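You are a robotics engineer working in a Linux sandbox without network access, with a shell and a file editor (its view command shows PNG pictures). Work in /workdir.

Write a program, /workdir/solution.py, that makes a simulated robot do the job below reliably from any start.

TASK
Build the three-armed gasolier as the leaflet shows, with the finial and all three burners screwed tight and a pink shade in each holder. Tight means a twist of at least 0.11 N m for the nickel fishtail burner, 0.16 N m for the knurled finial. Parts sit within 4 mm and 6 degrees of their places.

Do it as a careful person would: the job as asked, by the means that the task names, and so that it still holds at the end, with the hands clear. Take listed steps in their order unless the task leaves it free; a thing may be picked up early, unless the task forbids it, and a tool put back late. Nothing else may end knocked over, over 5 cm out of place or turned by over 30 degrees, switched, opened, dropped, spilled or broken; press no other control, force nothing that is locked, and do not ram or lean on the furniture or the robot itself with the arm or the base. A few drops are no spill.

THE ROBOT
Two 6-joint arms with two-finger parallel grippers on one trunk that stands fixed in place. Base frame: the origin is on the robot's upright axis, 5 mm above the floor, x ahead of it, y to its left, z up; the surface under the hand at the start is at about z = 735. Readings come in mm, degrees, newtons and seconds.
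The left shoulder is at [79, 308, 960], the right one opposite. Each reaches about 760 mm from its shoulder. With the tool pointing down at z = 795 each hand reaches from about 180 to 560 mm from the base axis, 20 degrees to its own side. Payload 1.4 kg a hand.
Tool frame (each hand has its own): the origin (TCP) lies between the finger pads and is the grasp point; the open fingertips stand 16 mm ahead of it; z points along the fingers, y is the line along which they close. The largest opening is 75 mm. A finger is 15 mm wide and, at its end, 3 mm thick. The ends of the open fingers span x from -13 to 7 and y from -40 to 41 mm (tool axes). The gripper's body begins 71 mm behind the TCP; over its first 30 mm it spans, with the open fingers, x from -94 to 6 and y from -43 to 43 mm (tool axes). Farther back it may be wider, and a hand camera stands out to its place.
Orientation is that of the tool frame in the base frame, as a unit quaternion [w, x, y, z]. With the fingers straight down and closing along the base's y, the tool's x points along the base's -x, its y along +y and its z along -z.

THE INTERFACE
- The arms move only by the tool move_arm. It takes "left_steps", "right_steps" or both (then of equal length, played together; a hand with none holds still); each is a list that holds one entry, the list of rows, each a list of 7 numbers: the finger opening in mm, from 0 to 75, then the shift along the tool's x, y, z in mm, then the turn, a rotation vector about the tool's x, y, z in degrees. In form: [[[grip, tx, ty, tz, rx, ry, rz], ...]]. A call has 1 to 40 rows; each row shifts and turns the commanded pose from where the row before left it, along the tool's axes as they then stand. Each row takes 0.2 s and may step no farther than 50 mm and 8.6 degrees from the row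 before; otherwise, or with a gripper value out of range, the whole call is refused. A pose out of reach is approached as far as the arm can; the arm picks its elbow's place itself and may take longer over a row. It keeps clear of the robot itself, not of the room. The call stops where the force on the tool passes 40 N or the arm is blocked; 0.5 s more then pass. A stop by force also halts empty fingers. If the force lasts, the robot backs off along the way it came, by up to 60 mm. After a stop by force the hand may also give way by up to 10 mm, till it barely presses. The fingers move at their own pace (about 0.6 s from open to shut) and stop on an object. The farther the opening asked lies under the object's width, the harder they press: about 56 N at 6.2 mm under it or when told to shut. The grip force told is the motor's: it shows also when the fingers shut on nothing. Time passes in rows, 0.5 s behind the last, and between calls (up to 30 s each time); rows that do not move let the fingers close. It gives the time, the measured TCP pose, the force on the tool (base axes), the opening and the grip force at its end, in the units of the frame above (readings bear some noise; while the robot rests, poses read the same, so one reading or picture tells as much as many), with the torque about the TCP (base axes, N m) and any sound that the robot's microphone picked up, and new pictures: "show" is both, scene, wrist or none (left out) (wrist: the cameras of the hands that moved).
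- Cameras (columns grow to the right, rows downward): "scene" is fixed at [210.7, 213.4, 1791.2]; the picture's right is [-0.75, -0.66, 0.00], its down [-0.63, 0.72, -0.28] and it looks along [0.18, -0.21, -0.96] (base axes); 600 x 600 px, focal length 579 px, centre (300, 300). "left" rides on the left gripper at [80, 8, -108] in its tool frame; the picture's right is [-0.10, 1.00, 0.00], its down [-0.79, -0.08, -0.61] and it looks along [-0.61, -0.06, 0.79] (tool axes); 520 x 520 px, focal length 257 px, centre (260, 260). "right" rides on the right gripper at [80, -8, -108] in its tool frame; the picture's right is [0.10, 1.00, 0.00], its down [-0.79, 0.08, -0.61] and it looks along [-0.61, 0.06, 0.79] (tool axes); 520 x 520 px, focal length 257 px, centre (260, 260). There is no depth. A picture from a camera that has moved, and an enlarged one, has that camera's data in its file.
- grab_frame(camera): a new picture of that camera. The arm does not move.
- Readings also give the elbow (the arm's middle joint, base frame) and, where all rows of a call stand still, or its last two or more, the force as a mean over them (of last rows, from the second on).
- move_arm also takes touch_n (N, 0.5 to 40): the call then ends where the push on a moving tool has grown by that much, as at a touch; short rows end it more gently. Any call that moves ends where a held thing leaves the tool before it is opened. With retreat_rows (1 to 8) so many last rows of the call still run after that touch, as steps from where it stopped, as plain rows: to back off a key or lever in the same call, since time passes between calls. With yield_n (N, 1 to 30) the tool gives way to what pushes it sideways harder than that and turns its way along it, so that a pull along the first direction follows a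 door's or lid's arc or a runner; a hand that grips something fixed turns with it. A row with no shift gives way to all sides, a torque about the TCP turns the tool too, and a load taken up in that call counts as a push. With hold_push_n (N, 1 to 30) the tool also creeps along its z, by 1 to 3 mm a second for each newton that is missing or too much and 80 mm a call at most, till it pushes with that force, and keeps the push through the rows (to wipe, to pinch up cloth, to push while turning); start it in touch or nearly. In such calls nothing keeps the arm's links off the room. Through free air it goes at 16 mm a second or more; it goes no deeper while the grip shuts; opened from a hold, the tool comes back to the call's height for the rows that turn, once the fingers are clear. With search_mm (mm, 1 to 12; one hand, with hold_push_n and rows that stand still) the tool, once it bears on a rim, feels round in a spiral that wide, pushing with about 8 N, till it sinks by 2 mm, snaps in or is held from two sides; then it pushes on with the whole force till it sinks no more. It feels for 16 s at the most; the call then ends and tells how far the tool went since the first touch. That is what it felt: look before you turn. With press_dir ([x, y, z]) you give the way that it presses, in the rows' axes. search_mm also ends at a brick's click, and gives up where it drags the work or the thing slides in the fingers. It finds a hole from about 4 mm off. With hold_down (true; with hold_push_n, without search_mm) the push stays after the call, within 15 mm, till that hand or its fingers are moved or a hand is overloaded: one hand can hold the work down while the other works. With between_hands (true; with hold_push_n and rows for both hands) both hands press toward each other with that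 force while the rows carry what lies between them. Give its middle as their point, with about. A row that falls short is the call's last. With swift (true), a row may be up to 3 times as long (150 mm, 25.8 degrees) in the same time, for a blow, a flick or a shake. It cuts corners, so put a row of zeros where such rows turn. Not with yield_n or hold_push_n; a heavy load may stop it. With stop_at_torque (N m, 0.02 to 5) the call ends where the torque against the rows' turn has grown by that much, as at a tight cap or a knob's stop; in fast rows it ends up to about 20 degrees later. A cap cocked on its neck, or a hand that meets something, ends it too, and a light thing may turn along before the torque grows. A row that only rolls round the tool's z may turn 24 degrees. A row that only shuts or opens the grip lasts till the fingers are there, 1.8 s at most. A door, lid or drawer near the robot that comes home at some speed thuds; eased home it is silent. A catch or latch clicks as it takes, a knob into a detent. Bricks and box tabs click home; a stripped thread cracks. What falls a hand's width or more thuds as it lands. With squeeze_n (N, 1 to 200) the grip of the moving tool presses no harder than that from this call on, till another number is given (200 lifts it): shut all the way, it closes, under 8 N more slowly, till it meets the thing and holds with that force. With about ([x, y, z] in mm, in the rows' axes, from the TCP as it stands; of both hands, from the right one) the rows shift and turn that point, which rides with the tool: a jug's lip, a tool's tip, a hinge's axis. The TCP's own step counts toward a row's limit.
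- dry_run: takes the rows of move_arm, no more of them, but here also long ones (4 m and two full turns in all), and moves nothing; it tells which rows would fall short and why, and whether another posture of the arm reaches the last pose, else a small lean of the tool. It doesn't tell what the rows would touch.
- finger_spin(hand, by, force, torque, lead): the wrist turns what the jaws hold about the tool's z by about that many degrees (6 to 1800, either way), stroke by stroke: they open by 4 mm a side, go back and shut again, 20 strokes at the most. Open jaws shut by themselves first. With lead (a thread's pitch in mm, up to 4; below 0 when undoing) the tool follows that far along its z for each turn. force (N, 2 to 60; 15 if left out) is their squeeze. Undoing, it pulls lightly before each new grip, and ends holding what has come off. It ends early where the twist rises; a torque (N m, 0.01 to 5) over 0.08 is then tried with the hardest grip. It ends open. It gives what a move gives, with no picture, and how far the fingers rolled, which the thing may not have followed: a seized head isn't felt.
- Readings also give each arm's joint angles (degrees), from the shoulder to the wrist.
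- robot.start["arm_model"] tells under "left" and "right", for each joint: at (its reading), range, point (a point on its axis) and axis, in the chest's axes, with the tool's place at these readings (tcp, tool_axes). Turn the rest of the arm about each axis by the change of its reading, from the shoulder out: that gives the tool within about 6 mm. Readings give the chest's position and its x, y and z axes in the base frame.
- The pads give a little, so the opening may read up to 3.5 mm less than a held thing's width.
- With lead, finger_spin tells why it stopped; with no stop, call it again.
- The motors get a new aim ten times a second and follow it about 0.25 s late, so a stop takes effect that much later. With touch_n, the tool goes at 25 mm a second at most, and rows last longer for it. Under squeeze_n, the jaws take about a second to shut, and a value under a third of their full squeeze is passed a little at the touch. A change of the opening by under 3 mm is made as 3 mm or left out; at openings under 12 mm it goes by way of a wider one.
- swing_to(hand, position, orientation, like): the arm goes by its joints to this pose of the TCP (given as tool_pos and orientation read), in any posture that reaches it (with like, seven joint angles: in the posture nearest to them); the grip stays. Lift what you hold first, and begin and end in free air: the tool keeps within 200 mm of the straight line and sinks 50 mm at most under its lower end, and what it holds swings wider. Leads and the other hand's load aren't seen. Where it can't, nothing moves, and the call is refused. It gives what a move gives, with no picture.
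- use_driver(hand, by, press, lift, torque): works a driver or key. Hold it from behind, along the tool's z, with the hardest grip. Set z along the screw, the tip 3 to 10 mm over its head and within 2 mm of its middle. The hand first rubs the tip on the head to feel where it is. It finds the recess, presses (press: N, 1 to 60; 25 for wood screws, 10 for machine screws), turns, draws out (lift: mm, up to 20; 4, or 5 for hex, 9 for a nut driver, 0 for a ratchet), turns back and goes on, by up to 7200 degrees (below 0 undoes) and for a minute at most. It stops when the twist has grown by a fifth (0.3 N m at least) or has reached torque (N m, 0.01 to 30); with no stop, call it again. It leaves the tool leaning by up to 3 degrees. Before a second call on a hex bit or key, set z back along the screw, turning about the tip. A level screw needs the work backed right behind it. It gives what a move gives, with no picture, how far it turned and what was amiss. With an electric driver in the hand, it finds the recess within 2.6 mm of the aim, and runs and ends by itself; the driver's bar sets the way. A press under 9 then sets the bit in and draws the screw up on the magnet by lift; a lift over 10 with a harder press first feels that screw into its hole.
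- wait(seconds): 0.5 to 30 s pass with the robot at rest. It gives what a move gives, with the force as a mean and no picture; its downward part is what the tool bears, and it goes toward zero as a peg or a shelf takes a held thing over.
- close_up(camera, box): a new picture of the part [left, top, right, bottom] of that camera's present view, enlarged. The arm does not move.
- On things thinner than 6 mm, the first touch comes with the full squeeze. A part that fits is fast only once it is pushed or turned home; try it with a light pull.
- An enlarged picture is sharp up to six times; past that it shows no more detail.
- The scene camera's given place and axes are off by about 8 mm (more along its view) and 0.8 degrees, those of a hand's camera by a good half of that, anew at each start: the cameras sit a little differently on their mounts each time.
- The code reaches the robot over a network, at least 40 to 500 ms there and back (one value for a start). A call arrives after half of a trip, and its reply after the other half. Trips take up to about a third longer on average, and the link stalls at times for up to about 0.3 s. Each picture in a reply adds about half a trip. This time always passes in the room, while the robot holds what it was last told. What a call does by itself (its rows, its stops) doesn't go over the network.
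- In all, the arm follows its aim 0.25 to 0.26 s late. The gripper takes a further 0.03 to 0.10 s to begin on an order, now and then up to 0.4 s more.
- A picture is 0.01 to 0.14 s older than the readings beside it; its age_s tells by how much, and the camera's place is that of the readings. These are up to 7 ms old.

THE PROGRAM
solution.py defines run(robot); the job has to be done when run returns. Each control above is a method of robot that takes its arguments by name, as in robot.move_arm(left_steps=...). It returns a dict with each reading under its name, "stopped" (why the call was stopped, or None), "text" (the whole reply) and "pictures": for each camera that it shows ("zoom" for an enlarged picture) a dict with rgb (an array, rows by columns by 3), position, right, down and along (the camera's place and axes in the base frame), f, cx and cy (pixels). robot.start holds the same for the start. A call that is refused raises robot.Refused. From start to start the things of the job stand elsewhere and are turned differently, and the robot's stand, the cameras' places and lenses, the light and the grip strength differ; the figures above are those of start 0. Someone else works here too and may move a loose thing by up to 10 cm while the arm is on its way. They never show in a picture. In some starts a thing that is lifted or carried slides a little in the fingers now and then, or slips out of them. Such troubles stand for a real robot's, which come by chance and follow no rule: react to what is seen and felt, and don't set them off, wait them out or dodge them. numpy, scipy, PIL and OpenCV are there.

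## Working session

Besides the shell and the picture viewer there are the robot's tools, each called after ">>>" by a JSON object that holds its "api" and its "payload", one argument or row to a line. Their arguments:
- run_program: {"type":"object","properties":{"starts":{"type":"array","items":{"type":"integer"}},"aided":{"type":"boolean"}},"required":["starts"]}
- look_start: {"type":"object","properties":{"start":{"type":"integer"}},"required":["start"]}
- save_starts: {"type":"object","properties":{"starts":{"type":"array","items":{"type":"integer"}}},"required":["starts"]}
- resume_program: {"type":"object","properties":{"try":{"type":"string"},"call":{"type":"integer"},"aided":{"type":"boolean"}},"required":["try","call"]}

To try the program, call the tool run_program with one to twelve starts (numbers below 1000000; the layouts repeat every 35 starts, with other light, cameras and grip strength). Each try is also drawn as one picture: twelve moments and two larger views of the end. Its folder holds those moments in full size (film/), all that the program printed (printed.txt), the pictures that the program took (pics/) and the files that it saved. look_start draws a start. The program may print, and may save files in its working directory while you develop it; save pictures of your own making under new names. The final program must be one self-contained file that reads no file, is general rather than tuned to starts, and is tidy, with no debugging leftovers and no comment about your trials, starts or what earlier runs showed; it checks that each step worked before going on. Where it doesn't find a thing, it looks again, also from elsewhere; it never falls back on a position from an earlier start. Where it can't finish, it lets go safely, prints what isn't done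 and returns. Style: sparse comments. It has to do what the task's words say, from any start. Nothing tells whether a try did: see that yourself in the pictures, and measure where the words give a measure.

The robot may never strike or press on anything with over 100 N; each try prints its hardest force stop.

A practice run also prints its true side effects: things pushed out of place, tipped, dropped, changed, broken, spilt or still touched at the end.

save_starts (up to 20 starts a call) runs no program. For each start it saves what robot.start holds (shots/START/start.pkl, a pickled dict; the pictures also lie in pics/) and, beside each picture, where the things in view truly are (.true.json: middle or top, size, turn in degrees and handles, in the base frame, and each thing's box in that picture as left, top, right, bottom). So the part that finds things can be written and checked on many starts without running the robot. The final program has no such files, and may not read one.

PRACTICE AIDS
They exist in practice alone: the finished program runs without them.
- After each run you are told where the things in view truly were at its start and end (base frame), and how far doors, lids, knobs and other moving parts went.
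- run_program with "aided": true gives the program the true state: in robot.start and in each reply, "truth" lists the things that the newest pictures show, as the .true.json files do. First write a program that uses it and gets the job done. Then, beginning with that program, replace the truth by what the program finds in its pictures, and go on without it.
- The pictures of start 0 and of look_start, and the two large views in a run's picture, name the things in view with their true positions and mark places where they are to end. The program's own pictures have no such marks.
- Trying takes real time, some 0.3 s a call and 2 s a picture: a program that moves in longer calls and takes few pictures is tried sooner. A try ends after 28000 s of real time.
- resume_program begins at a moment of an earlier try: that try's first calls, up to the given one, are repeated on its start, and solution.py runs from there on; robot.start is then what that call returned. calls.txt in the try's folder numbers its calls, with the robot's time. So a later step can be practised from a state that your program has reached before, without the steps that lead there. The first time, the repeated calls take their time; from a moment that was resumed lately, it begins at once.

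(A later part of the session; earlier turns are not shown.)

View /workdir/tmp/burn0.png

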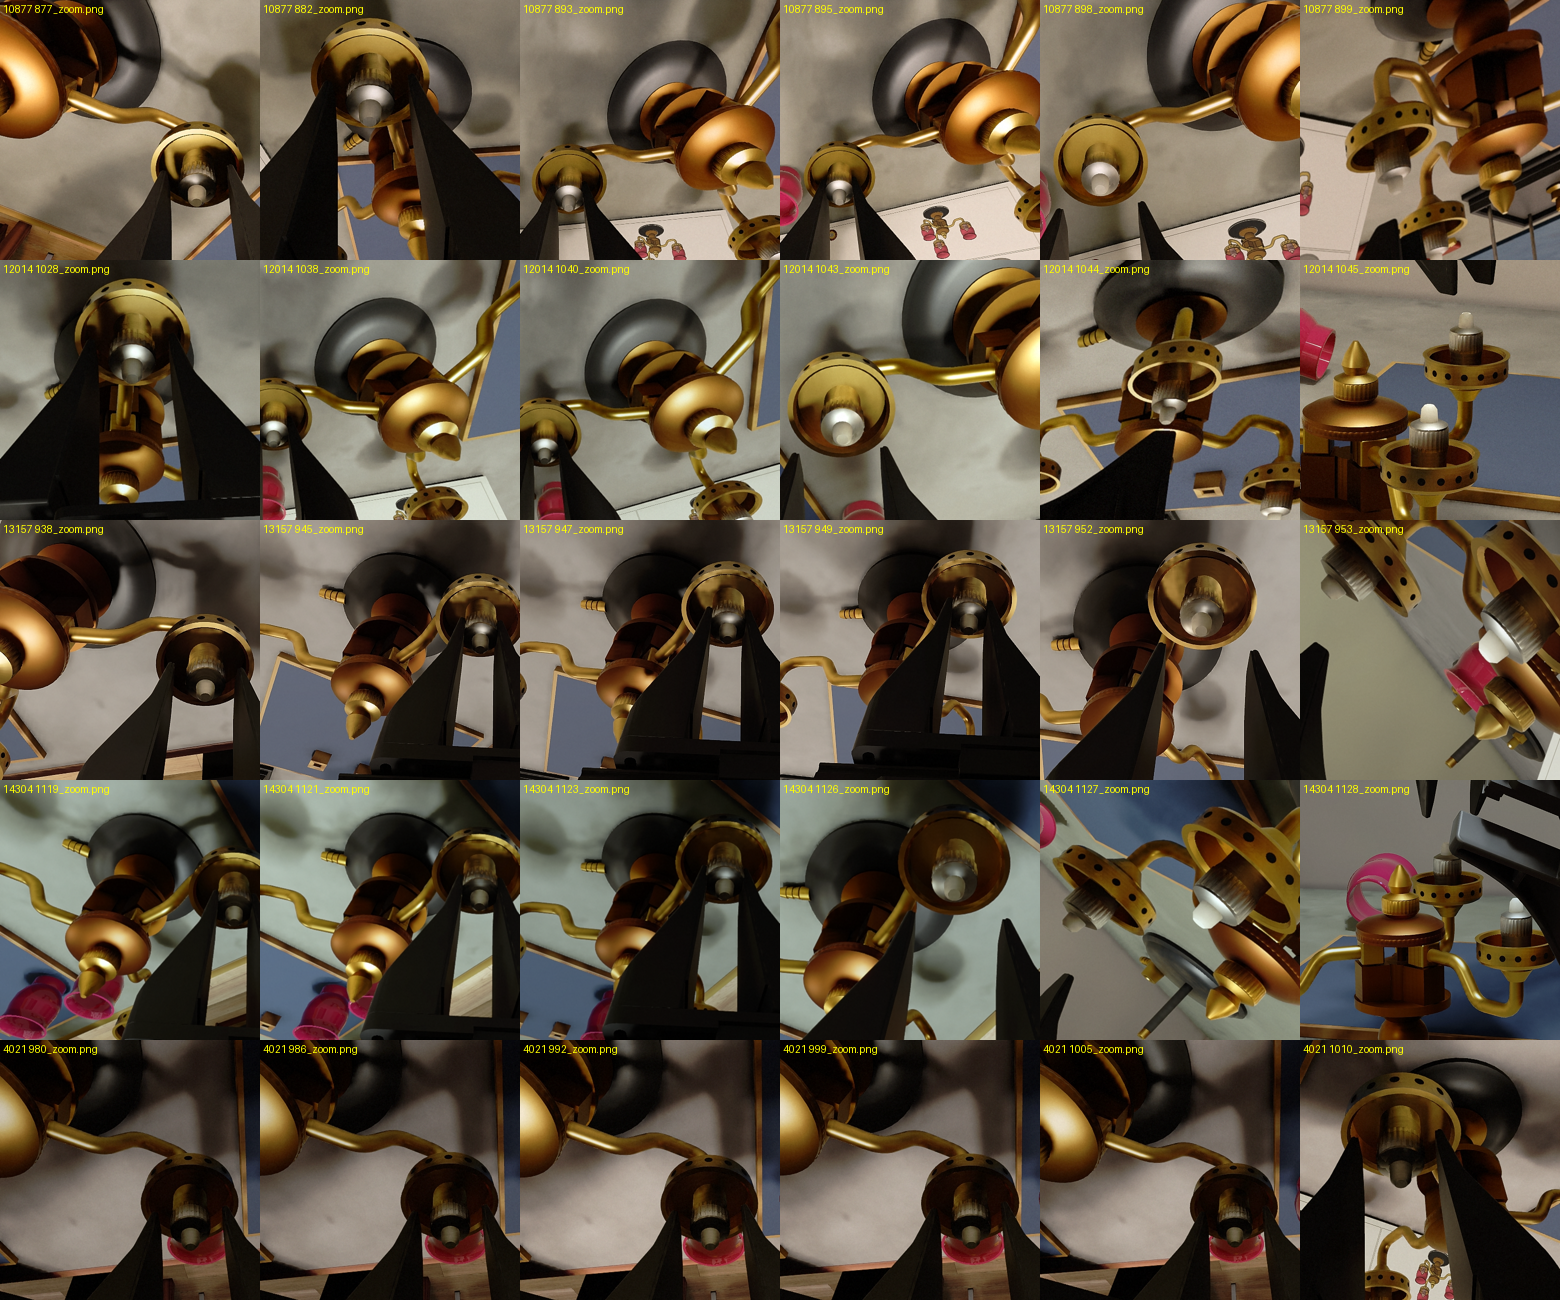

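View /workdir/tmp/burn1.png

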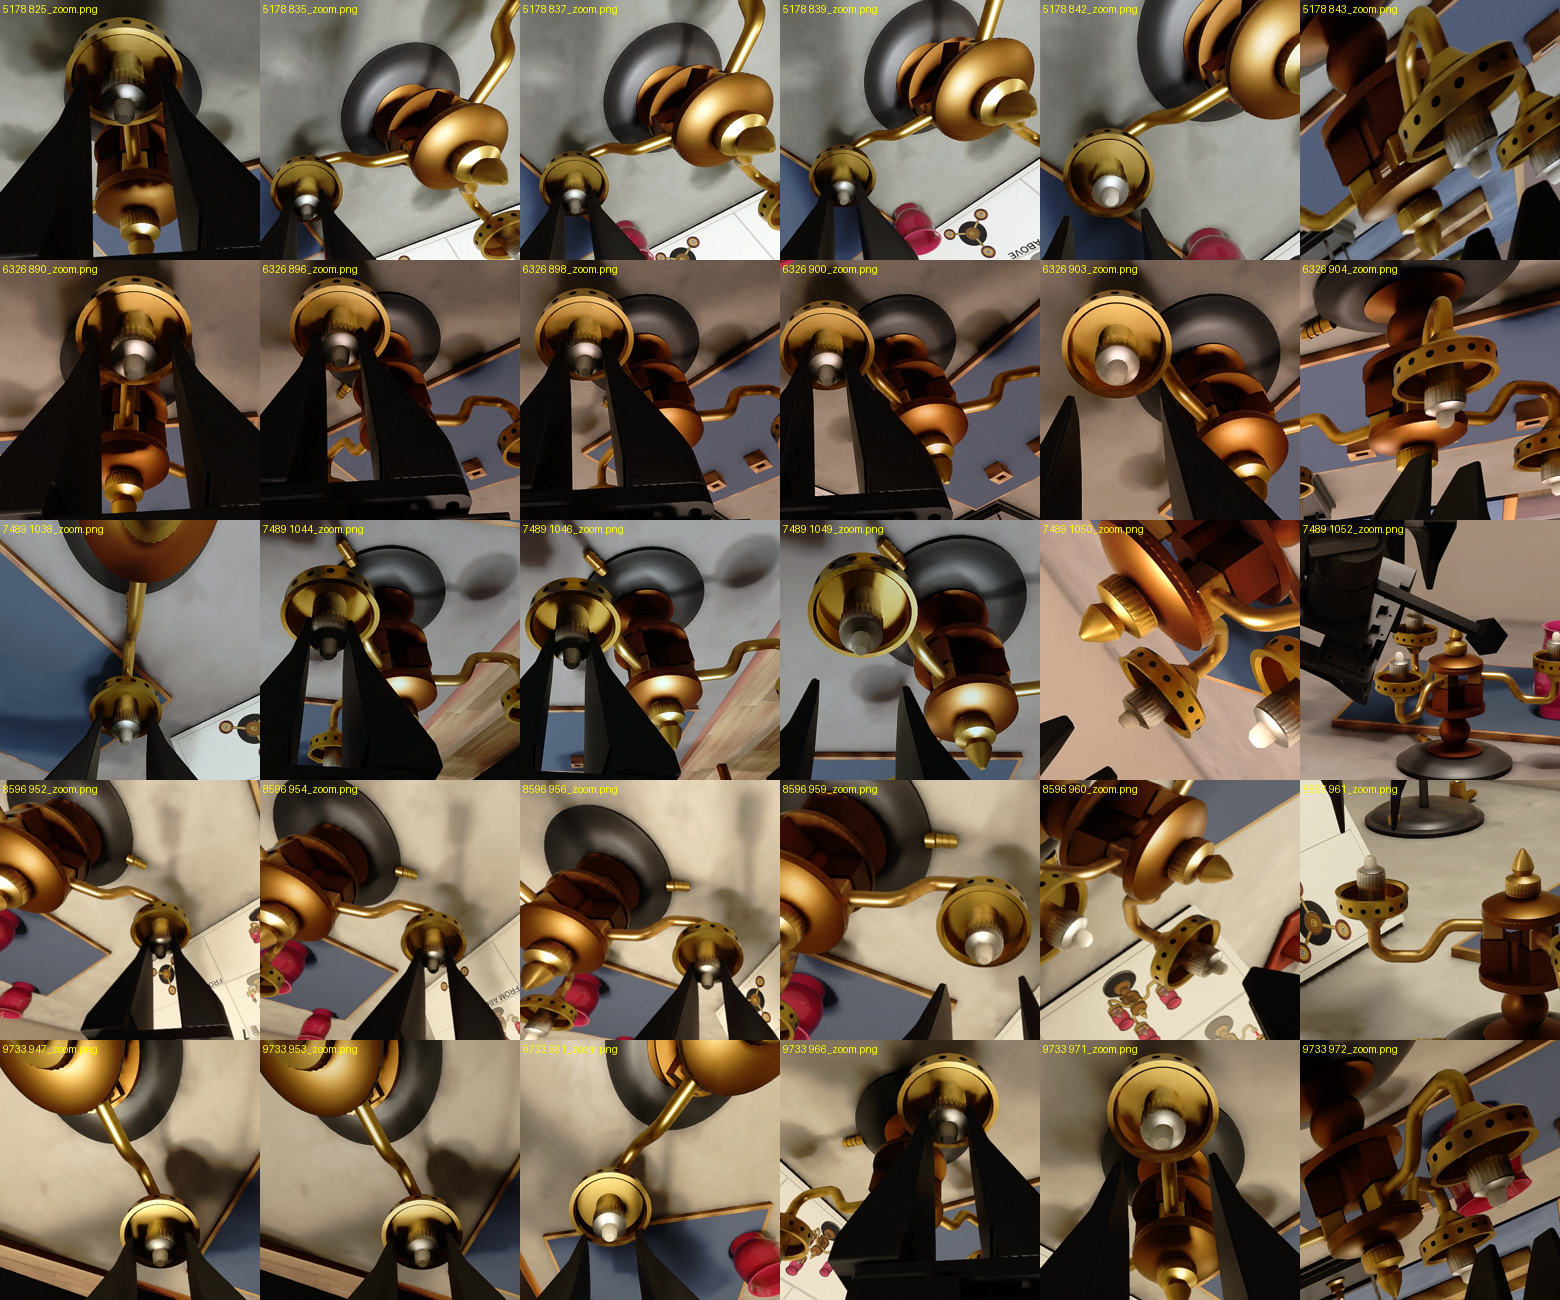

